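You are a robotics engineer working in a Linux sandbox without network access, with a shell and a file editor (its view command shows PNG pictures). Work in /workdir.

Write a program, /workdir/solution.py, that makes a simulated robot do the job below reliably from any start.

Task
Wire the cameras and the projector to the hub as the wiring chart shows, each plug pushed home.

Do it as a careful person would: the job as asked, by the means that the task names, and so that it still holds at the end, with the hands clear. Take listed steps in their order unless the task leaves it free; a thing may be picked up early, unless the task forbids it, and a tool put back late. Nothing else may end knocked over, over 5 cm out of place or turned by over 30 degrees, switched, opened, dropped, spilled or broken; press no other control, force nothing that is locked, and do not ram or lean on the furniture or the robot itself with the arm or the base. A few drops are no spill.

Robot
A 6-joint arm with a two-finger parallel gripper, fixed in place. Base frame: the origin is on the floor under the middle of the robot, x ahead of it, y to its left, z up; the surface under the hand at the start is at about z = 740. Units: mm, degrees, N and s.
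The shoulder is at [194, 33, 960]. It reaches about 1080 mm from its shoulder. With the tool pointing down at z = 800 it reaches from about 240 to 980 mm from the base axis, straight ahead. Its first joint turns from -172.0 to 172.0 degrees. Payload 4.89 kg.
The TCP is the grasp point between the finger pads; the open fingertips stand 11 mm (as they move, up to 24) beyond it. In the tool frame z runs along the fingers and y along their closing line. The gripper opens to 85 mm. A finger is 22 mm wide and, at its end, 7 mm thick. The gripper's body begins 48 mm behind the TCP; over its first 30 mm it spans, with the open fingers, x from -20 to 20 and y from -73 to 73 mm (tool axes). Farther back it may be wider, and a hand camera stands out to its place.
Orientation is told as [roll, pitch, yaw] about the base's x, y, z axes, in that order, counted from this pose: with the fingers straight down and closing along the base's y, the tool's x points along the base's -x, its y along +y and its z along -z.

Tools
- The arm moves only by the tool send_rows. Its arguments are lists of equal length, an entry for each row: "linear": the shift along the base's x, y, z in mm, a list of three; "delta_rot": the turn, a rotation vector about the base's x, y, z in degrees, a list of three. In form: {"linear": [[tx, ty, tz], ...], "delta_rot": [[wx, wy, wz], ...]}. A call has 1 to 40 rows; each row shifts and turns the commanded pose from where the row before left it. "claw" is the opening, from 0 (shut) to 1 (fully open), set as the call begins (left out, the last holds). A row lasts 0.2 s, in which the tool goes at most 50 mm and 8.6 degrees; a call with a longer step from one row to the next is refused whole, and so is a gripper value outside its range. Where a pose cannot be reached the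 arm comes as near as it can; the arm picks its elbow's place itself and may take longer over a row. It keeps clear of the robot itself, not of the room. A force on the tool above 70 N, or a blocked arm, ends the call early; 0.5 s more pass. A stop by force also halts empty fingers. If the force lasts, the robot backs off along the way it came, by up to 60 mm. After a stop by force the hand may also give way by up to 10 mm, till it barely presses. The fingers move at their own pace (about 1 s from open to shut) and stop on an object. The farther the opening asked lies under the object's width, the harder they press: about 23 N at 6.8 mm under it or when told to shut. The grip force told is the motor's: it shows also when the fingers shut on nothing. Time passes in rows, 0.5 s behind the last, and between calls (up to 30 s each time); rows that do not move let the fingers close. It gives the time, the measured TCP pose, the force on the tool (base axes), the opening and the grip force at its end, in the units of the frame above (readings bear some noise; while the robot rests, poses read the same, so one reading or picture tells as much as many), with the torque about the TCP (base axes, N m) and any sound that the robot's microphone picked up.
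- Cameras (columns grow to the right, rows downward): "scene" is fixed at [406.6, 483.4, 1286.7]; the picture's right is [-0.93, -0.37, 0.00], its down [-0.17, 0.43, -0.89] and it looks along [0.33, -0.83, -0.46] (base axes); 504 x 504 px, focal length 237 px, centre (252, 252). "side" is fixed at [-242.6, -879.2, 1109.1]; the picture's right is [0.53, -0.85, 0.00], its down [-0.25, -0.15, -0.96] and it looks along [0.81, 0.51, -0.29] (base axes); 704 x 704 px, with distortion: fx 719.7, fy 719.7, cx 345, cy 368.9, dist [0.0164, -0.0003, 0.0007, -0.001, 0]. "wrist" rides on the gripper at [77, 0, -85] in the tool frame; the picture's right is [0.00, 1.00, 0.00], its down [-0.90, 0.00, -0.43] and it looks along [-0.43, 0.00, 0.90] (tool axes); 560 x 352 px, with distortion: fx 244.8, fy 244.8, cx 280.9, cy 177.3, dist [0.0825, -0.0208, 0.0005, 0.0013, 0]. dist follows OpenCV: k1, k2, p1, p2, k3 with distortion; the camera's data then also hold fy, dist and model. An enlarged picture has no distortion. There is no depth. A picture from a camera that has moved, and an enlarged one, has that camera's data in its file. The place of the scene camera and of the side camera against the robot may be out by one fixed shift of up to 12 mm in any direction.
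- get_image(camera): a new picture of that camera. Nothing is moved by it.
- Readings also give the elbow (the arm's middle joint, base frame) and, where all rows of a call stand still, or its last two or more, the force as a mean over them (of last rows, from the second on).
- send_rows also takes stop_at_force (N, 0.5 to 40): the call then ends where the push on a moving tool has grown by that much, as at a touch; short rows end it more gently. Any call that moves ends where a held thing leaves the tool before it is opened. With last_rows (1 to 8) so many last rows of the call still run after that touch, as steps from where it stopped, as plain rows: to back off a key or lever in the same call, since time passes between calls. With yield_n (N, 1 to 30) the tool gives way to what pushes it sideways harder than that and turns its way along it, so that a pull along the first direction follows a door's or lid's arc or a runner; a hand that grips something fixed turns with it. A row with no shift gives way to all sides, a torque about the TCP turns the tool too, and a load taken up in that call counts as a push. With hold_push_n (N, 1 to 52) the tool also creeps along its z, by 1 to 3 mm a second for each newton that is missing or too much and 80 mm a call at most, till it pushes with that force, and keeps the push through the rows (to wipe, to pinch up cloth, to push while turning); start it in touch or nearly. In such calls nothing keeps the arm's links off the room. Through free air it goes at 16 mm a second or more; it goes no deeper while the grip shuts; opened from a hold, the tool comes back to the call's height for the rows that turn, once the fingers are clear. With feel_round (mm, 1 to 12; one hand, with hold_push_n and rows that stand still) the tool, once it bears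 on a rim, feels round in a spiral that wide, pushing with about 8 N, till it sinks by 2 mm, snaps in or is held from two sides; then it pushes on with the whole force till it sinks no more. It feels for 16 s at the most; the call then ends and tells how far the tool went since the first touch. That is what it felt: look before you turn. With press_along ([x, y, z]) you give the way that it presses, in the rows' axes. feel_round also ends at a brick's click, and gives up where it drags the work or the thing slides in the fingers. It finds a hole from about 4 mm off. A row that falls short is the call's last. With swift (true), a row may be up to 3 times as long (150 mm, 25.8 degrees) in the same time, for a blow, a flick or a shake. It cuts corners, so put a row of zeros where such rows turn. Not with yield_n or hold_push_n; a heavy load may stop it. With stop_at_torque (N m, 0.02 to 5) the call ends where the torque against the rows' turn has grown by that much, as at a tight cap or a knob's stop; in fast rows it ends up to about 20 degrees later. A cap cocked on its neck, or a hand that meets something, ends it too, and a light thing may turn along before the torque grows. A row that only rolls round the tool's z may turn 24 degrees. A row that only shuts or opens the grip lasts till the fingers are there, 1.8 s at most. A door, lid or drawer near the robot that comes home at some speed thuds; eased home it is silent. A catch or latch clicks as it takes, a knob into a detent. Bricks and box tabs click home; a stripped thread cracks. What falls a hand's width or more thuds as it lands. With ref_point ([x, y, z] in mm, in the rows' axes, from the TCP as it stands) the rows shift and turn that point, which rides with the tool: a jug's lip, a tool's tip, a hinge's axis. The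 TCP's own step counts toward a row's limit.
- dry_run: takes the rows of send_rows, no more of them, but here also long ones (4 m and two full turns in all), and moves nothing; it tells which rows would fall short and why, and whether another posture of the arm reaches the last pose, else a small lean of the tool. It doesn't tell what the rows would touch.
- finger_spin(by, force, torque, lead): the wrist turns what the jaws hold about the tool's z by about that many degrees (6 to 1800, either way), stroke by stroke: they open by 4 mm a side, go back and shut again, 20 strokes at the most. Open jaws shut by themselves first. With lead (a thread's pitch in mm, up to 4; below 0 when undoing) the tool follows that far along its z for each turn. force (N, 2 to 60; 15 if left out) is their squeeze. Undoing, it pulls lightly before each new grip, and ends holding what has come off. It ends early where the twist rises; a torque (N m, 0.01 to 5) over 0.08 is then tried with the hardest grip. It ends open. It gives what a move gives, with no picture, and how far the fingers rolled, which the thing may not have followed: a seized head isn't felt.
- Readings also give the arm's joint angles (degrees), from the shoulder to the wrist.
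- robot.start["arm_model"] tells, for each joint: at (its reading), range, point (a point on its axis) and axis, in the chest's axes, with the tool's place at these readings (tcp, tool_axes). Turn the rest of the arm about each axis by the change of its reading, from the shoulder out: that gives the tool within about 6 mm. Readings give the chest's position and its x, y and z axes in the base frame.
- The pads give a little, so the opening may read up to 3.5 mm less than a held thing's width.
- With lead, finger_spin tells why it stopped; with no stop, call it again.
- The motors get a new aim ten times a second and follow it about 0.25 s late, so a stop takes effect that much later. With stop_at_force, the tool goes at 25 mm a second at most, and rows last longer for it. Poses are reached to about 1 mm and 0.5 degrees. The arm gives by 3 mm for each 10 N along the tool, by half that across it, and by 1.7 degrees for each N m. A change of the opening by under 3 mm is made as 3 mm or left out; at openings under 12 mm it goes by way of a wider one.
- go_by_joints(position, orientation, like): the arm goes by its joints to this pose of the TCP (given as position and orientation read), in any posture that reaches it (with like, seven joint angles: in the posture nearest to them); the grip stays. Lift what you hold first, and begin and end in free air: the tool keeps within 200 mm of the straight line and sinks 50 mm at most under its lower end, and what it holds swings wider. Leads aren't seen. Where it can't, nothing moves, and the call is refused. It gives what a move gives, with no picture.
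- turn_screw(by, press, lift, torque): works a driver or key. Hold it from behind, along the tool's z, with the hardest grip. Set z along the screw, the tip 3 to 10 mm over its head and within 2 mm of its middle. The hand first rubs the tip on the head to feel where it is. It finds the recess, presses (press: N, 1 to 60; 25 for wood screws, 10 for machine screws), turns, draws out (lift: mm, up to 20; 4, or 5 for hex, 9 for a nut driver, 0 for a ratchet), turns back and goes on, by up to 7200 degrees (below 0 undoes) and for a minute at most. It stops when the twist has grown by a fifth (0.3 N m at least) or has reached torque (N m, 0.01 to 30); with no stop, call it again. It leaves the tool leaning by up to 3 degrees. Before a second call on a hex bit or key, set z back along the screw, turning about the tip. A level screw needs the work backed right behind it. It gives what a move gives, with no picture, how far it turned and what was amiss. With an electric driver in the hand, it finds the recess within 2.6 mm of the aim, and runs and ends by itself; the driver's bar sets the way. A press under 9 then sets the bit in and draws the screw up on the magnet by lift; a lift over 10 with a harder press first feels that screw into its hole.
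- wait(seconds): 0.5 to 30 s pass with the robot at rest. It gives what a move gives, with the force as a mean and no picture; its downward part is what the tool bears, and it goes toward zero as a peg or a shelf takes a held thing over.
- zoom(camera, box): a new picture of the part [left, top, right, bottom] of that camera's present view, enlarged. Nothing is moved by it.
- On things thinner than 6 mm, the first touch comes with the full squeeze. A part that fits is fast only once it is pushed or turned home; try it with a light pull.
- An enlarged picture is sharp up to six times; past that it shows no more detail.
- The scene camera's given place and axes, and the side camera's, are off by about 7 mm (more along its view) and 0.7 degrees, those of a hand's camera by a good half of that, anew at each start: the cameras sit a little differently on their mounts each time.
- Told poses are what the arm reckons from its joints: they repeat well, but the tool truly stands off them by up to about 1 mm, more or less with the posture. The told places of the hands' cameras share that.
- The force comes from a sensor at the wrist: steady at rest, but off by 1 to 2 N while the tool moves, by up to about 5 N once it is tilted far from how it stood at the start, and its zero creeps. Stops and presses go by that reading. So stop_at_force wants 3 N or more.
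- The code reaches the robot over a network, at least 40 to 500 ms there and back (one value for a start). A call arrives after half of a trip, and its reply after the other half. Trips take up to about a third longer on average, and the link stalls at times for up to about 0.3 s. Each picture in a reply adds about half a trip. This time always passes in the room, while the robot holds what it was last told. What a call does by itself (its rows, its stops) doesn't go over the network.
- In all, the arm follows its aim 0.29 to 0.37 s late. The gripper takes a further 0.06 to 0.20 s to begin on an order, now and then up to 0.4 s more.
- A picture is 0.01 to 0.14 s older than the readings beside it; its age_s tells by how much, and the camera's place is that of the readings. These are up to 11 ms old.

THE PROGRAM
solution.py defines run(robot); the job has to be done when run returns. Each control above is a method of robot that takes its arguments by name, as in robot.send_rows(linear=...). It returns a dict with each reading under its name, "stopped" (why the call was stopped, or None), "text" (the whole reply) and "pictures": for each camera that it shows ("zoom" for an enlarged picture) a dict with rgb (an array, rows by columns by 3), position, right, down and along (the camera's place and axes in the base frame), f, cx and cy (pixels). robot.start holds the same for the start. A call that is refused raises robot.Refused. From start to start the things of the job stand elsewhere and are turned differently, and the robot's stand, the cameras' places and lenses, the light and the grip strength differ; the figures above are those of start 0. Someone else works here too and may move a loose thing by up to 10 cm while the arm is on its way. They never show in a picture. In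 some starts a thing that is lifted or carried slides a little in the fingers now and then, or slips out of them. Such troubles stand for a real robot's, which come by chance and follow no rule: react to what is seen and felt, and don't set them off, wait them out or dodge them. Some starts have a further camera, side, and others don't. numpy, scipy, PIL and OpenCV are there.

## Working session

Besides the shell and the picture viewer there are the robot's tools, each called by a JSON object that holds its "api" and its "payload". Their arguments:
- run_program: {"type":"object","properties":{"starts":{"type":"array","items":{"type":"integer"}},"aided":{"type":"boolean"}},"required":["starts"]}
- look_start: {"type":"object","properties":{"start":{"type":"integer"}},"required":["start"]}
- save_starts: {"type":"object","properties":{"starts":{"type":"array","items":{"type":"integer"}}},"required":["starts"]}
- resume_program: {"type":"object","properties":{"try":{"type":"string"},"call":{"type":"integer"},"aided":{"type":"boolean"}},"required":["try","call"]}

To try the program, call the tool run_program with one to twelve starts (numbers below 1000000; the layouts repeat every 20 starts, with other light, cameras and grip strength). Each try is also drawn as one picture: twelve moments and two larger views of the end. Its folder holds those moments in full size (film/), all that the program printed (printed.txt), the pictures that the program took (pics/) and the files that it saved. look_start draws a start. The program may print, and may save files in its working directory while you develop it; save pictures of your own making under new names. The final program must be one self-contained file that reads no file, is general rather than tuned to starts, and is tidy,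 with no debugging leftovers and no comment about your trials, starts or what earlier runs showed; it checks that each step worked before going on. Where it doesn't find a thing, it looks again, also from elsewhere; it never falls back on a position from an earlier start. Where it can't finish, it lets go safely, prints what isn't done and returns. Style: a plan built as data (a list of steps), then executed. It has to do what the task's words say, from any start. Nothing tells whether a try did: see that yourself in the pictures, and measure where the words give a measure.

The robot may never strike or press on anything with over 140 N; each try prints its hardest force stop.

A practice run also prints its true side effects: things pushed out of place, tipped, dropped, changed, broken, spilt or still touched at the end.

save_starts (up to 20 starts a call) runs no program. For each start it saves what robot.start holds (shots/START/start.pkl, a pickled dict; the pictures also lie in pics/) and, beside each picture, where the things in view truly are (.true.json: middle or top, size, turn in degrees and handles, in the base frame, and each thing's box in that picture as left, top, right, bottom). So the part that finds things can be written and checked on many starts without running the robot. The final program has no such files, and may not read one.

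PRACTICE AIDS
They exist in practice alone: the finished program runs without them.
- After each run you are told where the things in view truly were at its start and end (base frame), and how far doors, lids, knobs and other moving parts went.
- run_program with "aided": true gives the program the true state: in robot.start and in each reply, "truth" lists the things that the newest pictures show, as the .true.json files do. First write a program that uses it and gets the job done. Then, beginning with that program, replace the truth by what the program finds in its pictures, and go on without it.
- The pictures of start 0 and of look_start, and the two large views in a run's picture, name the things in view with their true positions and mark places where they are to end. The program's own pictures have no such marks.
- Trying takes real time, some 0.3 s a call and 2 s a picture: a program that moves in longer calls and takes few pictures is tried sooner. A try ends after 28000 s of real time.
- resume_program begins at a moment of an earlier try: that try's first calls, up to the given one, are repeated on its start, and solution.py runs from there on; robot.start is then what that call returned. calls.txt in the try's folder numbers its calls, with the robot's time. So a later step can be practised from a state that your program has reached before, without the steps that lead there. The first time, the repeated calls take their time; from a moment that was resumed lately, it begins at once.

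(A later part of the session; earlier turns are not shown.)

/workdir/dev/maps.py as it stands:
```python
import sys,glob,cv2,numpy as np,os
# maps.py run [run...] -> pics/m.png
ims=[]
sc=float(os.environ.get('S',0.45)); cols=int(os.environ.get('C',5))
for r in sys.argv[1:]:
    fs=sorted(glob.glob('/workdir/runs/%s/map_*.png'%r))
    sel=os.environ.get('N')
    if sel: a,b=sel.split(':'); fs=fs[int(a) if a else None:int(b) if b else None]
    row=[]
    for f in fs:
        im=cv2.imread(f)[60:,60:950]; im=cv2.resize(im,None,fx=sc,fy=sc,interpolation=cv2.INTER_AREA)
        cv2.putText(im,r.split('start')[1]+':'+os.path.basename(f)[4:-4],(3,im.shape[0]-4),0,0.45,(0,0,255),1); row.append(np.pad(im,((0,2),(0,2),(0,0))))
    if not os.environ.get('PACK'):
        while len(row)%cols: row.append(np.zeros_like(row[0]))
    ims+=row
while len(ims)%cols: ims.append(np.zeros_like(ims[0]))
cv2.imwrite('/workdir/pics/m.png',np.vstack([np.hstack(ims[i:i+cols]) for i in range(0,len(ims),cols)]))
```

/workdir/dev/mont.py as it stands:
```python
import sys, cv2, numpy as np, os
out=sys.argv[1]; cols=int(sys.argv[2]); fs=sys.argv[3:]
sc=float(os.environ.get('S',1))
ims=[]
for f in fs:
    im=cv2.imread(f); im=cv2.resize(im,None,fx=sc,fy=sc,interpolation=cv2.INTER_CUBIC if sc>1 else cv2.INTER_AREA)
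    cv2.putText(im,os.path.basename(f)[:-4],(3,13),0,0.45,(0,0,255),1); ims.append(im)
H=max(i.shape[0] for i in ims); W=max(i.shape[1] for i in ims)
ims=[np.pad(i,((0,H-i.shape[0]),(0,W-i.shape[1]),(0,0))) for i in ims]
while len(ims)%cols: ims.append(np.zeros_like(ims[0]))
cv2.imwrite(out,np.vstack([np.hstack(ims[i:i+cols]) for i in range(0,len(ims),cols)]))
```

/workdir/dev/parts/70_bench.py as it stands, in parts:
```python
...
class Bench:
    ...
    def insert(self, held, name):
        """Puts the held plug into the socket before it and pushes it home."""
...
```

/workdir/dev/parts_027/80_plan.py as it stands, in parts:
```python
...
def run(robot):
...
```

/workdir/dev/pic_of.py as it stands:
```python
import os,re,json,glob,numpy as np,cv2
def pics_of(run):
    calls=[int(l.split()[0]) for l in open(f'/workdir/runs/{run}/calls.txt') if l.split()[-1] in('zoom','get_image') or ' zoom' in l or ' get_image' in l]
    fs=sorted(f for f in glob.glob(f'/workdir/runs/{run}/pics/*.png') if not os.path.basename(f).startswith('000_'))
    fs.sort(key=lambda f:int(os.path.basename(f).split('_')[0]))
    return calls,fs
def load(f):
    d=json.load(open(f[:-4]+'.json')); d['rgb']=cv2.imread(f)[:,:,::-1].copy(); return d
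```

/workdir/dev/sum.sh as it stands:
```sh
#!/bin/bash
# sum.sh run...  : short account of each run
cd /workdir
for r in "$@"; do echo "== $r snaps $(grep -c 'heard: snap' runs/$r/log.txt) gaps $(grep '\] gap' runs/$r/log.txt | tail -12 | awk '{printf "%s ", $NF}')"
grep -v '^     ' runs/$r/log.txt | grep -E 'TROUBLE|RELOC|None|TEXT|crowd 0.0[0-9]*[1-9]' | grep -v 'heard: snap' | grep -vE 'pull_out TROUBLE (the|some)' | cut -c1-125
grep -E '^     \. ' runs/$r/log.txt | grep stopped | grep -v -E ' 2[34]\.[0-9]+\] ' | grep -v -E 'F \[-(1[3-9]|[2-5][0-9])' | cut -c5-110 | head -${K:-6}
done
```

{"api": "run_program", "payload": {"starts": [143,163,147,167,149,169,159,179,142,162,156,140]}}

```text
start 143: the program ran to its end; ended at 1754 s after 962 calls; force stops 0; side effects: none; picture: runs/027_start143/film.png
truly, at the start (base frame, mm): blue lead middle [597.0, -453.0, 744.0]; blue plug middle [666.0, -363.0, 746.0], turned -53.0 degrees; blue plug middle [702.0, -394.0, 745.0], turned -49.0 degrees; yellow lead middle [335.0, -675.0, 744.0]; yellow plug middle [450.0, -625.0, 745.0], turned -76.0 degrees; yellow plug middle [450.0, -675.0, 745.0], turned -75.0 degrees; white lead middle [757.0, -295.0, 744.0]; white plug middle [796.0, -186.0, 746.0], turned -33.0 degrees; white plug middle [837.0, -208.0, 746.0], turned -33.0 degrees; red lead middle [457.0, -553.0, 743.0]; red plug middle [529.0, -460.0, 746.0], turned -49.0 degrees; red plug middle [559.0, -495.0, 746.0], turned -49.0 degrees; green lead middle [669.0, -352.0, 743.0]; green plug middle [718.0, -246.0, 745.0], turned -37.0 degrees; green plug middle [757.0, -275.0, 745.0], turned -35.0 degrees; purple lead middle [246.0, -716.0, 743.0]
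truly, at the end (base frame, mm): blue lead middle [664.0, -393.0, 766.0]; blue plug middle [822.0, -357.0, 785.0], turned -135.0 degrees; blue plug middle [629.0, -551.0, 785.0], turned -135.0 degrees; yellow lead middle [639.0, -416.0, 767.0]; yellow plug middle [796.0, -385.0, 785.0], turned -134.0 degrees; yellow plug middle [603.0, -579.0, 785.0], turned -135.0 degrees; white lead middle [584.0, -458.0, 761.0]; white plug middle [729.0, -450.0, 785.0], turned -135.0 degrees; white plug middle [575.0, -605.0, 785.0], turned -135.0 degrees; red lead middle [566.0, -512.0, 757.0]; red plug middle [548.0, -632.0, 785.0], turned -135.0 degrees; red plug middle [698.0, -482.0, 785.0], turned -135.0 degrees; green lead middle [400.0, -628.0, 761.0]; green plug middle [521.0, -658.0, 785.0], turned -135.0 degrees; green plug middle [426.0, -753.0, 785.0], turned -135.0 degrees; purple lead middle [369.0, -657.0, 761.0]
Trouble: the lead is caught, or the arm cannot get there
Trouble: the lead is caught, or the arm cannot get there
Trouble: the fingers shut to 0.0 mm instead of 4 mm
Trouble: the lead is caught, or the arm cannot get there
Trouble: the fingers shut to 0.0 mm instead of 4 mm
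Trouble: the fingers shut to 0.0 mm instead of 4 mm
Trouble: the lead is caught, or the arm cannot get there
Trouble: the lead is caught, or the arm cannot get there
Done: all twelve plugs are home.

start 163: the program ran to its end; ended at 3057 s after 1514 calls; force stops 0; side effects: none; picture: runs/027_start163/film.png
truly, at the start (base frame, mm): blue lead middle [597.0, -453.0, 744.0]; blue plug middle [666.0, -363.0, 746.0], turned -53.0 degrees; blue plug middle [702.0, -394.0, 745.0], turned -49.0 degrees; yellow lead middle [335.0, -675.0, 744.0]; yellow plug middle [450.0, -625.0, 745.0], turned -76.0 degrees; yellow plug middle [450.0, -675.0, 745.0], turned -75.0 degrees; white lead middle [757.0, -295.0, 744.0]; white plug middle [796.0, -186.0, 746.0], turned -33.0 degrees; white plug middle [837.0, -208.0, 746.0], turned -33.0 degrees; red lead middle [457.0, -553.0, 743.0]; red plug middle [529.0, -460.0, 746.0], turned -49.0 degrees; red plug middle [559.0, -495.0, 746.0], turned -49.0 degrees; green lead middle [669.0, -352.0, 743.0]; green plug middle [718.0, -246.0, 745.0], turned -37.0 degrees; green plug middle [757.0, -275.0, 745.0], turned -35.0 degrees; purple lead middle [246.0, -716.0, 743.0]
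truly, at the end (base frame, mm): blue lead middle [677.0, -396.0, 783.0]; blue plug middle [629.0, -551.0, 784.0], turned -136.0 degrees; blue plug middle [822.0, -357.0, 785.0], turned 45.0 degrees; yellow lead middle [639.0, -419.0, 762.0]; yellow plug middle [797.0, -386.0, 785.0], turned -134.0 degrees; yellow plug middle [604.0, -579.0, 785.0], turned -136.0 degrees; white lead middle [599.0, -483.0, 775.0]; white plug middle [729.0, -450.0, 785.0], turned -134.0 degrees; white plug middle [575.0, -605.0, 785.0], turned 45.0 degrees; red lead middle [571.0, -509.0, 768.0]; red plug middle [698.0, -482.0, 785.0], turned -134.0 degrees; red plug middle [548.0, -631.0, 784.0], turned -135.0 degrees; green lead middle [397.0, -630.0, 762.0]; green plug middle [521.0, -658.0, 785.0], turned -135.0 degrees; green plug middle [426.0, -753.0, 785.0], turned -135.0 degrees; purple lead middle [372.0, -655.0, 762.0]
Trouble: there is no plug in HUB VIDEO
Trouble: the plug has slid in the fingers
Trouble: the fingers shut to 0.0 mm instead of 23 mm
Trouble: the white lead could not be plugged in
Trouble: the fingers shut to 0.0 mm instead of 4 mm
Trouble: the fingers shut to 0.0 mm instead of 17 mm
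Trouble: there is no plug in HUB VIDEO
Trouble: it cannot be taken anywhere
Trouble: the fingers shut to 0.0 mm instead of 22 mm
Trouble: the fingers shut to 0.0 mm instead of 23 mm
Trouble: the fingers shut to 0.0 mm instead of 23 mm
Trouble: the plug has slid in the fingers
Done: all twelve plugs are home.

start 147: the program ran to its end; ended at 1487 s after 740 calls; force stops 0; side effects: none; picture: runs/027_start147/film.png
truly, at the start (base frame, mm): blue lead middle [297.0, -555.0, 744.0]; blue plug middle [386.0, -482.0, 745.0], turned -63.0 degrees; blue plug middle [407.0, -523.0, 745.0], turned -63.0 degrees; yellow lead middle [196.0, -782.0, 744.0]; yellow plug middle [296.0, -720.0, 745.0], turned 126.0 degrees; yellow plug middle [305.0, -753.0, 746.0], turned 99.0 degrees; white lead middle [473.0, -424.0, 743.0]; white plug middle [538.0, -327.0, 746.0], turned -45.0 degrees; white plug middle [571.0, -360.0, 746.0], turned -45.0 degrees; red lead middle [252.0, -654.0, 743.0]; red plug middle [332.0, -563.0, 746.0], turned -52.0 degrees; red plug middle [353.0, -605.0, 746.0], turned -50.0 degrees; green lead middle [647.0, -503.0, 743.0]; green plug middle [678.0, -399.0, 745.0], turned -14.0 degrees; green plug middle [722.0, -410.0, 745.0], turned -14.0 degrees; purple lead middle [118.0, -697.0, 745.0]
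truly, at the end (base frame, mm): blue lead middle [563.0, -504.0, 765.0]; blue plug middle [522.0, -657.0, 785.0], turned -135.0 degrees; blue plug middle [716.0, -463.0, 785.0], turned -135.0 degrees; yellow lead middle [540.0, -535.0, 773.0]; yellow plug middle [691.0, -492.0, 785.0], turned 45.0 degrees; yellow plug middle [497.0, -686.0, 785.0], turned 45.0 degrees; white lead middle [476.0, -565.0, 762.0]; white plug middle [623.0, -557.0, 785.0], turned -135.0 degrees; white plug middle [469.0, -711.0, 785.0], turned -135.0 degrees; red lead middle [446.0, -593.0, 760.0]; red plug middle [592.0, -588.0, 785.0], turned -135.0 degrees; red plug middle [442.0, -738.0, 785.0], turned -135.0 degrees; green lead middle [298.0, -729.0, 770.0]; green plug middle [415.0, -765.0, 785.0], turned -135.0 degrees; green plug middle [320.0, -859.0, 785.0], turned -135.0 degrees; purple lead middle [273.0, -767.0, 772.0]
Done: all twelve plugs are home.

start 167: the program ran to its end; ended at 1455 s after 733 calls; force stops 0; side effects: none; picture: runs/027_start167/film.png
truly, at the start (base frame, mm): blue lead middle [297.0, -555.0, 744.0]; blue plug middle [386.0, -482.0, 745.0], turned -63.0 degrees; blue plug middle [407.0, -523.0, 745.0], turned -63.0 degrees; yellow lead middle [196.0, -782.0, 744.0]; yellow plug middle [296.0, -720.0, 745.0], turned 126.0 degrees; yellow plug middle [305.0, -753.0, 746.0], turned 99.0 degrees; white lead middle [473.0, -424.0, 743.0]; white plug middle [538.0, -327.0, 746.0], turned -45.0 degrees; white plug middle [571.0, -360.0, 746.0], turned -45.0 degrees; red lead middle [252.0, -654.0, 743.0]; red plug middle [332.0, -563.0, 746.0], turned -52.0 degrees; red plug middle [353.0, -605.0, 746.0], turned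 -50.0 degrees; green lead middle [647.0, -503.0, 743.0]; green plug middle [678.0, -399.0, 745.0], turned -14.0 degrees; green plug middle [722.0, -410.0, 745.0], turned -14.0 degrees; purple lead middle [118.0, -697.0, 745.0]
truly, at the end (base frame, mm): blue lead middle [565.0, -495.0, 773.0]; blue plug middle [522.0, -657.0, 785.0], turned -135.0 degrees; blue plug middle [716.0, -463.0, 785.0], turned 45.0 degrees; yellow lead middle [547.0, -544.0, 777.0]; yellow plug middle [498.0, -685.0, 785.0], turned 45.0 degrees; yellow plug middle [691.0, -492.0, 785.0], turned 45.0 degrees; white lead middle [477.0, -564.0, 762.0]; white plug middle [623.0, -556.0, 785.0], turned -135.0 degrees; white plug middle [469.0, -711.0, 785.0], turned -135.0 degrees; red lead middle [447.0, -592.0, 761.0]; red plug middle [592.0, -588.0, 785.0], turned -135.0 degrees; red plug middle [442.0, -737.0, 786.0], turned -135.0 degrees; green lead middle [299.0, -728.0, 771.0]; green plug middle [415.0, -765.0, 785.0], turned -135.0 degrees; green plug middle [320.0, -859.0, 785.0], turned -135.0 degrees; purple lead middle [273.0, -767.0, 772.0]
Trouble: the plug has slid in the fingers
Done: all twelve plugs are home.

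start 149: the program ran to its end; ended at 1287 s after 703 calls; force stops 0; side effects: none; picture: runs/027_start149/film.png
truly, at the start (base frame, mm): blue lead middle [323.0, -538.0, 743.0]; blue plug middle [407.0, -457.0, 745.0], turned -58.0 degrees; blue plug middle [432.0, -496.0, 745.0], turned -58.0 degrees; yellow lead middle [250.0, -857.0, 743.0]; yellow plug middle [280.0, -741.0, 745.0], turned -25.0 degrees; yellow plug middle [322.0, -761.0, 745.0], turned -25.0 degrees; white lead middle [553.0, -422.0, 743.0]; white plug middle [552.0, -305.0, 746.0], turned -11.0 degrees; white plug middle [597.0, -314.0, 746.0], turned -11.0 degrees; red lead middle [455.0, -648.0, 743.0]; red plug middle [464.0, -531.0, 746.0], turned -16.0 degrees; red plug middle [509.0, -544.0, 746.0], turned -16.0 degrees; green lead middle [569.0, -522.0, 744.0]; green plug middle [637.0, -439.0, 745.0], turned -54.0 degrees; green plug middle [664.0, -476.0, 745.0], turned -53.0 degrees; purple lead middle [147.0, -686.0, 743.0]
truly, at the end (base frame, mm): blue lead middle [597.0, -469.0, 769.0]; blue plug middle [752.0, -428.0, 784.0], turned 45.0 degrees; blue plug middle [558.0, -622.0, 784.0], turned 45.0 degrees; yellow lead middle [566.0, -491.0, 764.0]; yellow plug middle [726.0, -457.0, 785.0], turned -135.0 degrees; yellow plug middle [533.0, -650.0, 785.0], turned -135.0 degrees; white lead middle [512.0, -529.0, 761.0]; white plug middle [658.0, -521.0, 785.0], turned -135.0 degrees; white plug middle [504.0, -675.0, 785.0], turned -135.0 degrees; red lead middle [482.0, -557.0, 761.0]; red plug middle [627.0, -553.0, 785.0], turned -135.0 degrees; red plug middle [477.0, -702.0, 785.0], turned -135.0 degrees; green lead middle [337.0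, -701.0, 762.0]; green plug middle [450.0, -729.0, 785.0], turned -135.0 degrees; green plug middle [355.0, -824.0, 785.0], turned -135.0 degrees; purple lead middle [301.0, -726.0, 761.0]
Done: all twelve plugs are home.

start 169: the program ran to its end; ended at 1386 s after 715 calls; force stops 0; side effects: none; picture: runs/027_start169/film.png
truly, at the start (base frame, mm): blue lead middle [323.0, -538.0, 743.0]; blue plug middle [407.0, -457.0, 745.0], turned -58.0 degrees; blue plug middle [432.0, -496.0, 745.0], turned -58.0 degrees; yellow lead middle [250.0, -857.0, 743.0]; yellow plug middle [280.0, -741.0, 745.0], turned -25.0 degrees; yellow plug middle [322.0, -761.0, 745.0], turned -25.0 degrees; white lead middle [553.0, -422.0, 743.0]; white plug middle [552.0, -305.0, 746.0], turned -11.0 degrees; white plug middle [597.0, -314.0, 746.0], turned -11.0 degrees; red lead middle [455.0, -648.0, 743.0]; red plug middle [464.0, -531.0, 746.0], turned -16.0 degrees; red plug middle [509.0, -544.0, 746.0], turned -16.0 degrees; green lead middle [569.0, -522.0, 744.0]; green plug middle [637.0, -439.0, 745.0], turned -54.0 degrees; green plug middle [664.0, -476.0, 745.0], turned -53.0 degrees; purple lead middle [147.0, -686.0, 743.0]
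truly, at the end (base frame, mm): blue lead middle [593.0, -464.0, 770.0]; blue plug middle [558.0, -622.0, 785.0], turned 45.0 degrees; blue plug middle [751.0, -428.0, 785.0], turned 45.0 degrees; yellow lead middle [566.0, -491.0, 765.0]; yellow plug middle [726.0, -457.0, 785.0], turned -135.0 degrees; yellow plug middle [533.0, -650.0, 785.0], turned -135.0 degrees; white lead middle [512.0, -529.0, 762.0]; white plug middle [658.0, -521.0, 785.0], turned -135.0 degrees; white plug middle [504.0, -676.0, 785.0], turned -135.0 degrees; red lead middle [483.0, -557.0, 761.0]; red plug middle [627.0, -553.0, 785.0], turned -135.0 degrees; red plug middle [477.0, -702.0, 785.0], turned -135.0 degrees; green lead middle [336.0, -701.0, 763.0]; green plug middle [450.0, -729.0, 785.0], turned -135.0 degrees; green plug middle [355.0, -824.0, 785.0], turned -135.0 degrees; purple lead middle [300.0, -727.0, 761.0]
Done: all twelve plugs are home.

start 159: the program ran to its end; ended at 1534 s after 719 calls; force stops 0; side effects: none; picture: runs/027_start159/film.png
truly, at the start (base frame, mm): blue lead middle [196.0, -413.0, 743.0]; blue plug middle [298.0, -355.0, 745.0], turned -72.0 degrees; blue plug middle [312.0, -399.0, 745.0], turned -72.0 degrees; yellow lead middle [155.0, -709.0, 743.0]; yellow plug middle [183.0, -593.0, 745.0], turned -25.0 degrees; yellow plug middle [225.0, -612.0, 746.0], turned -24.0 degrees; white lead middle [406.0, -367.0, 743.0]; white plug middle [471.0, -270.0, 746.0], turned -45.0 degrees; white plug middle [503.0, -303.0, 746.0], turned -45.0 degrees; red lead middle [252.0, -547.0, 743.0]; red plug middle [340.0, -509.0, 746.0], turned -76.0 degrees; red plug middle [351.0, -553.0, 746.0], turned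 -76.0 degrees; green lead middle [610.0, -347.0, 795.0]; green plug middle [665.0, -279.0, 745.0], turned -54.0 degrees; green plug middle [693.0, -316.0, 745.0], turned -54.0 degrees; purple lead middle [34.0, -623.0, 743.0]
truly, at the end (base frame, mm): blue lead middle [452.0, -393.0, 765.0]; blue plug middle [610.0, -357.0, 785.0], turned -135.0 degrees; blue plug middle [417.0, -551.0, 785.0], turned -135.0 degrees; yellow lead middle [425.0, -420.0, 764.0]; yellow plug middle [585.0, -386.0, 785.0], turned -135.0 degrees; yellow plug middle [391.0, -579.0, 785.0], turned -135.0 degrees; white lead middle [370.0, -459.0, 760.0]; white plug middle [517.0, -450.0, 784.0], turned -135.0 degrees; white plug middle [363.0, -604.0, 785.0], turned -135.0 degrees; red lead middle [362.0, -491.0, 762.0]; red plug middle [486.0, -482.0, 785.0], turned -135.0 degrees; red plug middle [336.0, -632.0, 785.0], turned -135.0 degrees; green lead middle [204.0, -631.0, 788.0]; green plug middle [214.0, -753.0, 785.0], turned -136.0 degrees; green plug middle [309.0, -658.0, 784.0], turned -135.0 degrees; purple lead middle [158.0, -656.0, 761.0]
Trouble: the lead has slipped out of the fingers
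Done: all twelve plugs are home.

start 179: the program ran to its end; ended at 1386 s after 764 calls; force stops 0; side effects: none; picture: runs/027_start179/film.png
truly, at the start (base frame, mm): blue lead middle [196.0, -413.0, 743.0]; blue plug middle [298.0, -355.0, 745.0], turned -72.0 degrees; blue plug middle [312.0, -399.0, 745.0], turned -72.0 degrees; yellow lead middle [155.0, -709.0, 743.0]; yellow plug middle [183.0, -593.0, 745.0], turned -25.0 degrees; yellow plug middle [225.0, -612.0, 746.0], turned -24.0 degrees; white lead middle [406.0, -367.0, 743.0]; white plug middle [471.0, -270.0, 746.0], turned -45.0 degrees; white plug middle [503.0, -303.0, 746.0], turned -45.0 degrees; red lead middle [252.0, -547.0, 743.0]; red plug middle [340.0, -509.0, 746.0], turned -76.0 degrees; red plug middle [351.0, -553.0, 746.0], turned -76.0 degrees; green lead middle [610.0, -347.0, 795.0]; green plug middle [665.0, -279.0, 745.0], turned -54.0 degrees; green plug middle [693.0, -316.0, 745.0], turned -54.0 degrees; purple lead middle [34.0, -623.0, 743.0]
truly, at the end (base frame, mm): blue lead middle [451.0, -393.0, 766.0]; blue plug middle [610.0, -357.0, 785.0], turned -135.0 degrees; blue plug middle [417.0, -551.0, 785.0], turned -135.0 degrees; yellow lead middle [425.0, -420.0, 765.0]; yellow plug middle [585.0, -386.0, 785.0], turned -135.0 degrees; yellow plug middle [391.0, -579.0, 785.0], turned -135.0 degrees; white lead middle [371.0, -458.0, 761.0]; white plug middle [517.0, -451.0, 785.0], turned -135.0 degrees; white plug middle [363.0, -604.0, 785.0], turned -135.0 degrees; red lead middle [362.0, -492.0, 764.0]; red plug middle [486.0, -482.0, 785.0], turned -135.0 degrees; red plug middle [336.0, -632.0, 785.0], turned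 -135.0 degrees; green lead middle [207.0, -628.0, 781.0]; green plug middle [214.0, -753.0, 785.0], turned -135.0 degrees; green plug middle [309.0, -658.0, 784.0], turned -135.0 degrees; purple lead middle [159.0, -657.0, 759.0]
Trouble: the arm fell short
Trouble: the arm fell short
Done: all twelve plugs are home.

start 142: the program ran to its end; ended at 1369 s after 675 calls; force stops 0; side effects: none; picture: runs/027_start142/film.png
truly, at the start (base frame, mm): blue lead middle [446.0, -477.0, 743.0]; blue plug middle [463.0, -355.0, 745.0], turned -17.0 degrees; blue plug middle [504.0, -385.0, 745.0], turned -14.0 degrees; yellow lead middle [346.0, -692.0, 743.0]; yellow plug middle [429.0, -606.0, 745.0], turned -55.0 degrees; yellow plug middle [456.0, -644.0, 745.0], turned -55.0 degrees; white lead middle [659.0, -265.0, 743.0]; white plug middle [695.0, -155.0, 746.0], turned -28.0 degrees; white plug middle [735.0, -176.0, 746.0], turned -28.0 degrees; red lead middle [450.0, -559.0, 756.0]; red plug middle [535.0, -481.0, 746.0], turned 169.0 degrees; red plug middle [562.0, -533.0, 746.0], turned -49.0 degrees; green lead middle [631.0, -343.0, 744.0]; green plug middle [730.0, -280.0, 746.0], turned -68.0 degrees; green plug middle [744.0, -321.0, 745.0], turned -65.0 degrees; purple lead middle [209.0, -703.0, 742.0]
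truly, at the end (base frame, mm): blue lead middle [665.0, -393.0, 767.0]; blue plug middle [822.0, -357.0, 785.0], turned -135.0 degrees; blue plug middle [629.0, -551.0, 785.0], turned -135.0 degrees; yellow lead middle [637.0, -420.0, 766.0]; yellow plug middle [797.0, -386.0, 785.0], turned -135.0 degrees; yellow plug middle [604.0, -579.0, 785.0], turned -135.0 degrees; white lead middle [582.0, -459.0, 762.0]; white plug middle [729.0, -450.0, 785.0], turned -134.0 degrees; white plug middle [575.0, -605.0, 785.0], turned -135.0 degrees; red lead middle [555.0, -486.0, 759.0]; red plug middle [698.0, -482.0, 785.0], turned -39.0 degrees; red plug middle [548.0, -632.0, 785.0], turned -135.0 degrees; green lead middle [399.0, -628.0, 762.0]; green plug middle [521.0, -658.0, 785.0], turned -135.0 degrees; green plug middle [426.0, -753.0, 785.0], turned -135.0 degrees; purple lead middle [372.0, -655.0, 762.0]
Done: all twelve plugs are home.

start 162: the program ran to its end; ended at 1298 s after 698 calls; force stops 0; side effects: none; picture: runs/027_start162/film.png
truly, at the start (base frame, mm): blue lead middle [446.0, -477.0, 743.0]; blue plug middle [463.0, -355.0, 745.0], turned -17.0 degrees; blue plug middle [504.0, -385.0, 745.0], turned -14.0 degrees; yellow lead middle [346.0, -692.0, 743.0]; yellow plug middle [429.0, -606.0, 745.0], turned -55.0 degrees; yellow plug middle [455.0, -644.0, 745.0], turned -55.0 degrees; white lead middle [659.0, -265.0, 743.0]; white plug middle [695.0, -155.0, 746.0], turned -28.0 degrees; white plug middle [735.0, -176.0, 746.0], turned -28.0 degrees; red lead middle [449.0, -559.0, 756.0]; red plug middle [535.0, -481.0, 746.0], turned 169.0 degrees; red plug middle [562.0, -533.0, 746.0], turned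 -49.0 degrees; green lead middle [631.0, -343.0, 744.0]; green plug middle [730.0, -280.0, 746.0], turned -68.0 degrees; green plug middle [744.0, -322.0, 745.0], turned -65.0 degrees; purple lead middle [209.0, -703.0, 742.0]
truly, at the end (base frame, mm): blue lead middle [666.0, -393.0, 767.0]; blue plug middle [822.0, -357.0, 785.0], turned -135.0 degrees; blue plug middle [628.0, -551.0, 785.0], turned -135.0 degrees; yellow lead middle [636.0, -420.0, 766.0]; yellow plug middle [797.0, -386.0, 785.0], turned -135.0 degrees; yellow plug middle [603.0, -580.0, 785.0], turned -135.0 degrees; white lead middle [584.0, -456.0, 763.0]; white plug middle [729.0, -451.0, 785.0], turned -134.0 degrees; white plug middle [575.0, -604.0, 785.0], turned -136.0 degrees; red lead middle [556.0, -485.0, 760.0]; red plug middle [698.0, -482.0, 785.0], turned -143.0 degrees; red plug middle [548.0, -632.0, 785.0], turned -135.0 degrees; green lead middle [400.0, -628.0, 762.0]; green plug middle [521.0, -658.0, 785.0], turned -135.0 degrees; green plug middle [426.0, -753.0, 785.0], turned -135.0 degrees; purple lead middle [371.0, -655.0, 762.0]
Done: all twelve plugs are home.

start 156: the program ran to its end; ended at 1411 s after 749 calls; force stops 0; side effects: none; picture: runs/027_start156/film.png
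truly, at the start (base frame, mm): blue lead middle [354.0, -559.0, 743.0]; blue plug middle [395.0, -449.0, 745.0], turned -32.0 degrees; blue plug middle [434.0, -473.0, 745.0], turned -32.0 degrees; yellow lead middle [306.0, -835.0, 743.0]; yellow plug middle [318.0, -718.0, 746.0], turned -12.0 degrees; yellow plug middle [363.0, -728.0, 745.0], turned -12.0 degrees; white lead middle [662.0, -325.0, 743.0]; white plug middle [753.0, -250.0, 746.0], turned -62.0 degrees; white plug middle [774.0, -291.0, 746.0], turned -62.0 degrees; red lead middle [393.0, -667.0, 743.0]; red plug middle [469.0, -595.0, 746.0], turned -38.0 degrees; red plug middle [505.0, -623.0, 746.0], turned -38.0 degrees; green lead middle [603.0, -548.0, 743.0]; green plug middle [637.0, -444.0, 745.0], turned -16.0 degrees; green plug middle [681.0, -457.0, 745.0], turned -16.0 degrees; purple lead middle [127.0, -691.0, 743.0]
truly, at the end (base frame, mm): blue lead middle [596.0, -464.0, 768.0]; blue plug middle [752.0, -428.0, 785.0], turned -135.0 degrees; blue plug middle [558.0, -622.0, 785.0], turned -135.0 degrees; yellow lead middle [567.0, -490.0, 767.0]; yellow plug middle [726.0, -456.0, 785.0], turned -135.0 degrees; yellow plug middle [533.0, -650.0, 785.0], turned -135.0 degrees; white lead middle [511.0, -530.0, 763.0]; white plug middle [658.0, -521.0, 785.0], turned -134.0 degrees; white plug middle [504.0, -675.0, 785.0], turned -135.0 degrees; red lead middle [489.0, -550.0, 763.0]; red plug middle [627.0, -552.0, 785.0], turned -135.0 degrees; red plug middle [478.0, -702.0, 785.0], turned -136.0 degrees; green lead middle [331.0, -698.0, 761.0]; green plug middle [450.0, -729.0, 785.0], turned -135.0 degrees; green plug middle [355.0, -824.0, 785.0], turned -135.0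 degrees; purple lead middle [301.0, -725.0, 761.0]
Done: all twelve plugs are home.

start 140: the program ran to its end; ended at 1202 s after 667 calls; force stops 0; side effects: none; picture: runs/027_start140/film.png
truly, at the start (base frame, mm): blue lead middle [397.0, -511.0, 743.0]; blue plug middle [408.0, -395.0, 745.0], turned -16.0 degrees; blue plug middle [452.0, -408.0, 745.0], turned -16.0 degrees; yellow lead middle [264.0, -729.0, 743.0]; yellow plug middle [342.0, -640.0, 745.0], turned -53.0 degrees; yellow plug middle [377.0, -681.0, 745.0], turned -59.0 degrees; white lead middle [616.0, -237.0, 743.0]; white plug middle [667.0, -132.0, 746.0], turned -37.0 degrees; white plug middle [704.0, -160.0, 746.0], turned -37.0 degrees; red lead middle [459.0, -445.0, 747.0]; red plug middle [545.0, -366.0, 746.0], turned -59.0 degrees; red plug middle [568.0, -405.0, 746.0], turned -59.0 degrees; green lead middle [681.0, -313.0, 743.0]; green plug middle [744.0, -215.0, 745.0], turned -44.0 degrees; green plug middle [777.0, -246.0, 745.0], turned -44.0 degrees; purple lead middle [291.0, -647.0, 743.0]
truly, at the end (base frame, mm): blue lead middle [629.0, -357.0, 767.0]; blue plug middle [787.0, -322.0, 785.0], turned -135.0 degrees; blue plug middle [593.0, -516.0, 785.0], turned -135.0 degrees; yellow lead middle [606.0, -386.0, 773.0]; yellow plug middle [568.0, -544.0, 785.0], turned -135.0 degrees; yellow plug middle [762.0, -350.0, 785.0], turned 45.0 degrees; white lead middle [547.0, -423.0, 763.0]; white plug middle [694.0, -415.0, 785.0], turned -135.0 degrees; white plug middle [539.0, -569.0, 785.0], turned -135.0 degrees; red lead middle [517.0, -450.0, 762.0]; red plug middle [663.0, -446.0, 785.0], turned -135.0 degrees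; red plug middle [513.0, -596.0, 785.0], turned -135.0 degrees; green lead middle [362.0, -594.0, 762.0]; green plug middle [486.0, -623.0, 785.0], turned -135.0 degrees; green plug middle [391.0, -718.0, 785.0], turned -135.0 degrees; purple lead middle [336.0, -620.0, 762.0]
Done: all twelve plugs are home.
```

```bash
cd /workdir; K=3 dev/sum.sh 027_start163 027_start143 | cut -c1-110
```

```text
== 027_start163 snaps 12 gaps -0.38 -0.56 -0.54 -0.52 -0.12 -0.54 -0.39 0.67 -0.64 -0.69 -0.4 -0.88 
[60 92s] least_crowded None
[66 99s] least_crowded None
[87 170s] lay_out RELOCATED ('red', np.float64(31.217163405397386)) at [-213.0, 327.0, 76.0]
[302 618s] gap HUB VIDEO None
[320 647s] least_crowded None
[320 647s] least_crowded [-103.0, 177.0, 24.0] y-45 p0 r0 open 14 crowd 0.027
[340 689s] lay_out RELOCATED ('white', np.float64(69.96372934017029)) at [-119.0, 121.0, 76.0]
[355 713s] least_crowded None
[355 713s] least_crowded [-156.0, 181.0, 24.0] y-53 p0 r0 open 14 crowd 0.008
[358 721s] least_crowded [-153.0, 176.0, 24.0] y-56 p0 r0 open 14 crowd 0.006
[375 757s] lay_out RELOCATED ('white', np.float64(115.81706095869973)) at [-102.0, 164.0, 76.0]
[387 779s] least_crowded [-127.0, 142.0, 24.0] y-111 p0 r0 open 14 crowd 0.003
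[404 815s] lay_out RELOCATED ('white', np.float64(72.10147998314363)) at [-118.0, 123.0, 76.0]
[419 840s] least_crowded None
[419 840s] least_crowded [-128.0, 174.0, 24.0] y-82 p0 r0 open 14 crowd 0.008
[422 848s] least_crowded [-130.0, 177.0, 24.0] y-78 p0 r0 open 14 crowd 0.018
[439 885s] lay_out RELOCATED ('white', np.float64(102.01729473595444)) at [-107.0, 151.0, 78.0]
[455 910s] least_crowded None
[455 910s] least_crowded [-124.0, 190.0, 24.0] y-37 p0 r0 open 14 crowd 0.021
[475 951s] lay_out RELOCATED ('white', np.float64(125.40943665032026)) at [-99.0, 173.0, 76.0]
[490 975s] least_crowded None
[490 975s] least_crowded [-129.0, 212.0, 24.0] y-64 p0 r0 open 14 crowd 0.021
[510 1016s] lay_out RELOCATED ('white', np.float64(142.3927776526867)) at [-93.0, 188.0, 78.0]
[526 1041s] least_crowded [-88.7, 96.3, 32.2] y7 p-1 r25 open 32 crowd 0.006
[541 1076s] in_hand TROUBLE the plug has slid in the fingers
[541 1076s] insert TROUBLE the plug has slid in the fingers
[568 1122s] least_crowded [-87.6, 94.8, 35.4] y7 p0 r25 open 28 crowd 0.022
[574 1138s] take TROUBLE the fingers shut to 0.0 mm instead of 23 mm
[574 1138s] pick TROUBLE the fingers shut to 0.0 mm instead of 23 mm
[589 1161s] least_crowded [-158.0, 232.0, 24.0] y-70 p0 r0 open 14 crowd 0.003
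[609 1204s] lay_out RELOCATED ('white', 190.0) at [-85.0, 233.0, 76.0]
[676 1361s] least_crowded None
[917 1876s] least_crowded None
[924 1884s] least_crowded None
[924 1884s] least_crowded [-84.0, 218.0, 24.0] y86 p0 r0 open 14 crowd 0.006
[945 1957s] lay_out RELOCATED ('blue', np.float64(76.63871286351765)) at [-190.0, 68.0, 76.0]
[960 1981s] least_crowded None
[966 1993s] least_crowded None
[977 2015s] take TROUBLE the fingers shut to 0.0 mm instead of 4 mm
[995 2045s] least_crowded None
[1007 2069s] take TROUBLE the fingers shut to 0.0 mm instead of 17 mm
[1007 2069s] pick TROUBLE the fingers shut to 0.0 mm instead of 17 mm
[1040 2162s] lay_out RELOCATED ('blue', np.float64(31.903831968462768)) at [-149.0, 422.0, 76.0]
[1161 2393s] gap HUB VIDEO None
[1185 2425s] gap HUB VIDEO None
[1204 2454s] least_crowded None
[1204 2454s] least_crowded [-156.0, 186.0, 24.0] y83 p0 r0 open 14 crowd 0.003
[1222 2502s] lay_out RELOCATED ('white', 190.0) at [-90.0, 242.0, 82.0]
[1237 2528s] least_crowded None
[1246 2543s] pull_out TROUBLE it cannot be taken anywhere
[1265 2573s] least_crowded [-128.1, 195.6, 36.5] y-119 p1 r25 open 32 crowd 0.014
[1271 2585s] take TROUBLE the fingers shut to 0.0 mm instead of 22 mm
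[1271 2585s] pick TROUBLE the fingers shut to 0.0 mm instead of 22 mm
[1283 2606s] least_crowded [-185.0, 261.0, 24.0] y83 p0 r0 open 14 crowd 0.093
[1286 2614s] least_crowded [-184.0, 270.0, 24.0] y84 p0 r0 open 14 crowd 0.083
[1303 2659s] lay_out RELOCATED ('white', 190.0) at [-90.0, 238.0, 80.0]
[1318 2684s] least_crowded [-121.1, 203.7, 37.2] y-106 p4 r25 open 33 crowd 0.030
[1324 2699s] take TROUBLE the fingers shut to 0.0 mm instead of 23 mm
[1324 2699s] pick TROUBLE the fingers shut to 0.0 mm instead of 23 mm
[1342 2732s] least_crowded [-119.0, 202.4, 36.7] y-104 p1 r25 open 33 crowd 0.042
[1348 2747s] take TROUBLE the fingers shut to 0.0 mm instead of 23 mm
[1348 2747s] pick TROUBLE the fingers shut to 0.0 mm instead of 23 mm
[1380 2816s] lay_out RELOCATED ('white', np.float64(41.685613083917126)) at [-163.0, 111.0, 76.0]
[1410 2878s] in_hand TROUBLE the plug has slid in the fingers
[1410 2878s] insert TROUBLE the plug has slid in the fingers
 . 262 send [-27.21, 114.84, 64.59] [-3.6, -3.2, 0.5] F [-2.0, 2.7, -1.1] w 19.9 stopped in row 5: the for
 . 278 send [-23.11, 114.7, 62.69] [-3.0, -4.2, 0.2] F [-0.3, 1.7, -0.1] w 19.9 stopped in row 5: the forc
 . 436 send [-107.42, 151.21, 27.89] [0.0, 0.2, -111.1] F [0.7, 3.1, 0.7] w 3.5 stopped in row 3: the forc
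== 027_start143 snaps 12 gaps -0.13 0.62 -0.19 -0.04 -0.22 0.45 -0.18 -0.15 -0.33 -0.1 -0.61 -0.46 
[59 78s] least_crowded None
[65 84s] least_crowded None
[86 150s] lay_out RELOCATED ('red', np.float64(34.207685135084034)) at [-212.0, 320.0, 76.0]
[119 237s] socket PROJECTOR POWER None
[581 1129s] least_crowded None
[587 1135s] least_crowded [-134.5, 347.9, 28.8] y87 p0 r0 open 27 crowd 0.002
[596 1156s] bring TROUBLE the lead is caught, or the arm cannot get there
[617 1190s] least_crowded [-136.6, 351.9, 28.8] y82 p0 r0 open 27 crowd 0.006
[626 1212s] bring TROUBLE the lead is caught, or the arm cannot get there
[644 1242s] least_crowded [-120.0, 212.0, 24.0] y70 p0 r0 open 14 crowd 0.034
[652 1255s] take TROUBLE the fingers shut to 0.0 mm instead of 4 mm
[670 1281s] least_crowded [-141.2, 351.9, 24.7] y75 p0 r0 open 27 crowd 0.002
[681 1306s] bring TROUBLE the lead is caught, or the arm cannot get there
[702 1338s] least_crowded None
[713 1355s] take TROUBLE the fingers shut to 0.0 mm instead of 4 mm
[736 1392s] take TROUBLE the fingers shut to 0.0 mm instead of 4 mm
[754 1418s] least_crowded None
[761 1424s] least_crowded [-144.1, 349.8, 24.7] y73 p0 r0 open 27 crowd 0.004
[772 1445s] bring TROUBLE the lead is caught, or the arm cannot get there
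[793 1478s] least_crowded None
[793 1478s] least_crowded [-111.0, 274.0, 24.0] y70 p0 r0 open 14 crowd 0.086
[796 1480s] least_crowded [-113.0, 270.0, 24.0] y72 p0 r0 open 14 crowd 0.099
[809 1506s] lay_out TROUBLE the lead is caught, or the arm cannot get there
[831 1539s] least_crowded None
[837 1548s] least_crowded [-141.3, 372.9, 24.7] y89 p0 r0 open 22 crowd 0.015
 . 595 send [-137.0, 343.49, 140.02] [-0.2, -0.1, 85.4] F [2.5, 0.5, -2.0] w 17.3 stopped in row 3: the fo
 . 625 send [-138.63, 346.95, 139.02] [-0.3, -0.1, 81.4] F [2.7, 0.4, -2.9] w 16.7 stopped in row 3: the f
 . 648 send [-120.07, 211.86, 27.62] [0.0, 0.0, 69.7] F [-0.1, -0.1, 1.8] w 14.3 stopped in row 6: the for
```

```bash
cd /workdir; PACK=1 S=0.42 C=4 N=0:28 python3 dev/maps.py 027_start163
```

```text
(no output)
```

View /workdir/pics/m.png

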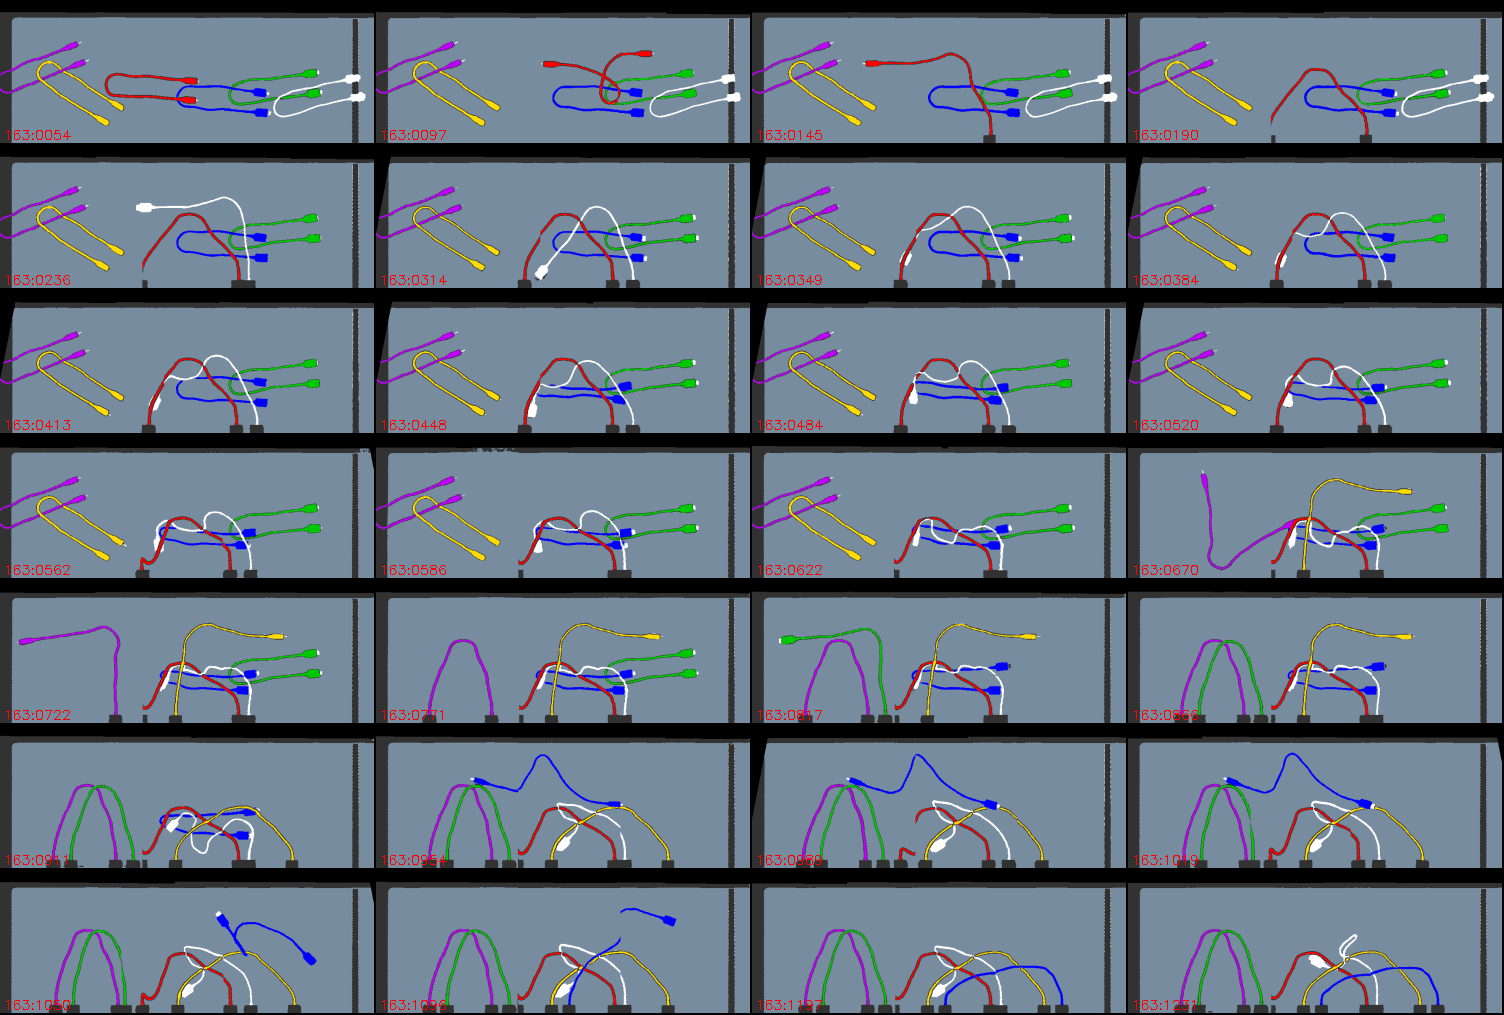

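```bash
cd /workdir; awk '/^\[236 /{p=1} /^\[314 /{p=0} p' runs/027_start163/log.txt | cut -c1-175; ls runs/027_start163 | grep -E 'fit_02[4-9]|fit_03[01]'
```

```text
[236 509s] survey 
[236 509s] loose_ends white([-192.0, 76.0, 6.0] y-90 p0.0 r0.0)>HUB VIDEO
     fit white([-191.5, 76.2, 12.2] y-89 p-2.0 r-3.5) 0.83
     fit white([-190.9, 72.9, 7.1] y-87 p-3.2 r97.5) 0.30
     fit white([-191.6, 76.2, 13.0] y-89 p-2.2 r51.6) 0.77
     fit white([-191.2, 76.2, 13.3] y-88 p-1.1 r-51.7) 0.78
     fit white([-191.5, 76.3, 12.5] y-89 p-0.9 r-2.8) 0.82
     fit white([-191.2, 76.2, 13.6] y-88 p-2.0 r125.4) 0.78
     fit white([-191.6, 76.2, 13.3] y-89 p-2.0 r51.5) 0.77
     fit white([-191.2, 76.2, 13.5] y-88 p-0.8 r-51.4) 0.79
     fit white([-191.5, 76.2, 12.6] y-89 p-2.5 r-2.2) 0.81
     fit white([-191.2, 76.2, 13.5] y-88 p0.3 r90.4) 0.31
     fit white([-191.6, 76.3, 13.6] y-89 p-1.7 r51.4) 0.78
     fit white([-191.2, 76.3, 13.8] y-88 p-0.3 r-51.5) 0.79
     fit white([-191.3, 76.0, 16.2] y-89 p-6.9 r1.0) 0.77
     fit white([-192.8, 74.9, 40.5] y-88 p8.4 r88.9) 0.38
     fit white([-191.6, 76.3, 16.8] y-89 p0.8 r54.0) 0.67
     fit white([-191.2, 76.3, 16.5] y-88 p1.0 r-53.9) 0.68
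     fit white([-191.0, 74.2, 41.1] y-87 p-13.2 r-9.3) 0.23
     fit white([-191.7, 74.7, 45.5] y-89 p3.4 r72.8) 0.38
     fit white([-191.7, 75.6, 39.4] y-89 p1.5 r63.9) 0.42
     fit white([-191.2, 75.2, 40.8] y-89 p4.2 r-66.6) 0.36
[242 520s] inspect white([-191.5, 76.2, 12.2] y-89 p-2.0 r-3.5)
[242 520s] least_crowded [-190.5, 80.4, 30.0] y-89 p-2 r-3 open 30 crowd 0.000
[248 535s] take [-190.5, 80.4, 30.0] y-89 p-2 r-3 open 30 felt 0.00 w 19.9
[248 535s] pick white([16.92, -0.0, -18.23] y0.0 p0.3 r-0.3)
[255 552s] bring F [-0.5, 2.5, 0.2]
     . 256 wait [-33.01, 113.86, 63.09] [0.2, -0.6, 0.0] F [-0.8, 2.6, -0.3] w 19.9 
     fit white([-33.4, 114.1, 44.1] y-0 p3.5 r3.6) 0.97
     fit white([-32.6, 114.1, 44.6] y-0 p-3.0 r3.5) 0.68
[257 553s] in_hand white([13.39, 0.1, -19.98] y-0.3 p4.1 r3.4)
[257 553s] socket HUB VIDEO [-0.18, 0.13]
     . 258 send [-27.21, 114.7, 63.69] [-3.4, -3.8, 0.6] F [-3.5, 2.1, -0.2] w 19.9 
     . 259 wait [-27.21, 114.7, 63.59] [-3.4, -3.8, 0.6] F [-3.5, 2.3, -0.2] w 19.9 
     . 260 send [-27.42, 114.77, 64.49] [-3.4, -3.6, 0.6] F [-7.7, 2.8, 0.1] w 19.9 
     . 261 wait [-27.42, 114.77, 64.49] [-3.4, -3.6, 0.6] F [-7.4, 2.8, -0.2] w 19.9 
     . 262 send [-27.21, 114.84, 64.59] [-3.6, -3.2, 0.5] F [-2.0, 2.7, -1.1] w 19.9 stopped in row 5: the force on the tool changed by as much as was asked; the commanded pos
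     . 263 wait [-27.49, 114.7, 64.39] [-3.3, -3.7, 0.5] F [-3.2, 3.3, 0.0] w 19.9 
     . 264 send [-27.77, 114.56, 65.49] [-3.0, -4.5, 0.3] F [-9.0, 2.3, -0.2] w 19.9 
     . 265 wait [-27.77, 114.56, 65.49] [-3.0, -4.5, 0.3] F [-8.9, 2.4, 0.1] w 19.9 
     . 266 send [-27.63, 114.56, 65.69] [-3.0, -4.2, 0.3] F [-14.9, 2.9, 2.5] w 19.9 
     . 267 wait [-27.63, 114.56, 65.59] [-3.0, -4.2, 0.3] F [-14.9, 2.6, 2.3] w 19.9 
     . 268 send [-27.56, 114.63, 65.59] [-3.0, -4.0, 0.3] F [-19.7, 2.2, 4.8] w 19.9 
     . 269 wait [-27.56, 114.63, 65.59] [-3.0, -4.0, 0.3] F [-19.9, 2.2, 4.6] w 19.9 
     . 270 send [-23.03, 114.77, 64.09] [-2.9, -3.4, 0.2] F [-27.2, 1.8, 2.2] w 19.9 
     . 271 wait [-22.96, 114.84, 63.99] [-3.0, -3.4, 0.2] F [-27.1, 1.8, 2.1] w 19.9 
     . 272 send [-25.51, 114.42, 63.79] [-3.0, -4.9, 0.4] F [0.4, 2.4, -0.3] w 19.9 
     . 273 wait [-25.51, 114.42, 63.79] [-3.0, -4.9, 0.4] F [0.3, 2.5, -0.2] w 19.9 
     . 274 send [-25.58, 115.48, 62.89] [-3.0, -4.9, 0.4] F [0.6, 1.5, 0.1] w 19.9 
     . 275 wait [-25.44, 115.19, 62.99] [-3.0, -4.9, 0.4] F [0.7, 1.7, 0.0] w 19.9 
     . 276 send [-26.07, 114.7, 62.99] [-3.0, -4.9, 0.4] F [0.5, 2.1, 0.2] w 19.9 
     . 277 wait [-26.07, 114.7, 63.09] [-3.0, -4.9, 0.4] F [0.4, 2.2, 0.2] w 19.9 
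     . 278 send [-23.11, 114.7, 62.69] [-3.0, -4.2, 0.2] F [-0.3, 1.7, -0.1] w 19.9 stopped in row 5: the force on the tool changed by as much as was asked; the commanded pose
     . 279 wait [-23.32, 114.77, 62.59] [-3.2, -4.6, 0.2] F [-0.1, 1.6, 0.4] w 19.9 
     . 280 send [-25.51, 115.41, 63.69] [-3.2, -4.6, 0.7] F [0.3, 1.8, -0.8] w 19.9 
     . 281 wait [-25.44, 115.34, 63.79] [-3.2, -4.6, 0.7] F [0.3, 1.8, -0.7] w 19.9 
     . 282 send [-26.57, 114.06, 64.09] [-3.2, -4.6, 0.7] F [0.4, 2.1, -0.5] w 19.9 
     . 283 wait [-26.57, 114.06, 64.19] [-3.2, -4.6, 0.7] F [0.4, 2.2, -0.4] w 19.9 
     . 284 send [-25.3, 115.19, 64.09] [-3.2, -4.6, 0.7] F [0.1, 1.8, -0.6] w 19.9 
     . 285 wait [-25.23, 115.27, 64.29] [-3.2, -4.6, 0.7] F [0.0, 2.0, -0.4] w 19.9 
     . 286 send [-20.7, 114.69, 65.89] [-3.2, -4.3, 0.7] F [-9.7, 2.1, 4.0] w 19.9 
     . 287 wait [-20.7, 114.69, 65.89] [-3.2, -4.3, 0.7] F [-10.0, 2.1, 4.0] w 19.9 
     . 288 send [-11.93, 114.68, 63.29] [-3.0, -3.0, 0.6] F [-26.4, 2.0, 1.6] w 19.9 
     . 289 wait [-11.93, 114.68, 63.29] [-2.9, -3.0, 0.5] F [-26.2, 2.4, 1.8] w 19.9 
     . 290 send [-12.36, 114.68, 62.99] [-2.9, -4.2, 0.5] F [-4.4, 0.9, 0.9] w 19.9 
     . 291 send [-12.43, 114.61, 63.09] [-2.7, -4.1, 0.5] F [0.7, 2.1, -0.1] w 27.3 
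     . 292 wait [-12.5, 114.68, 62.99] [-2.7, -4.1, 0.5] F [0.8, 2.0, 0.1] w 27.3 
     . 293 send [-13.7, 116.6, 113.19] [-0.1, -4.5, 0.8] F [-0.2, 2.1, -0.6] w 27.3 
[293 608s] insert HUB VIDEO
     fit white([-18.2, 114.2, 45.0] y-1 p0.0 r-0.0) 0.13
     fit white([-18.2, 114.2, 45.0] y-1 p0.0 r0.0) 0.13
     fit white([-24.8, 114.5, 45.0] y-2 p0.0 r-0.1) 0.08
     fit white([-17.0, 114.8, 45.0] y-1 p-0.0 r-0.0) 0.15
     fit white([-17.0, 114.8, 45.0] y-1 p-0.0 r-0.0) 0.15
     fit white([-26.2, 115.8, 45.0] y-1 p-0.1 r-0.1) 0.25
     fit white([-18.6, 113.9, 45.0] y-0 p0.0 r-0.0) 0.15
     fit white([-18.6, 113.9, 45.0] y-0 p0.0 r0.0) 0.15
     fit white([-27.3, 114.1, 45.0] y0 p-0.0 r-0.0) 0.07
[302 618s] gap HUB VIDEO None
[305 624s] put_back 
fit_0257.png
fit_0296.png
fit_0299.png
fit_0302.png
```

```bash
cd /workdir; python3 - <<'E'
import sys; sys.path.insert(0,'dev')
from pic_of import *
c,f=pics_of('027_start163'); m=dict(zip(c,f)); print(m[239],m[242])
import subprocess
subprocess.run(['python3','dev/mont.py','pics/m.png','2',m[239],m[242],'runs/027_start163/fit_0257.png','runs/027_start163/fit_0296.png'])
E
```

```text
/workdir/runs/027_start163/pics/281_zoom.png /workdir/runs/027_start163/pics/284_zoom.png
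```

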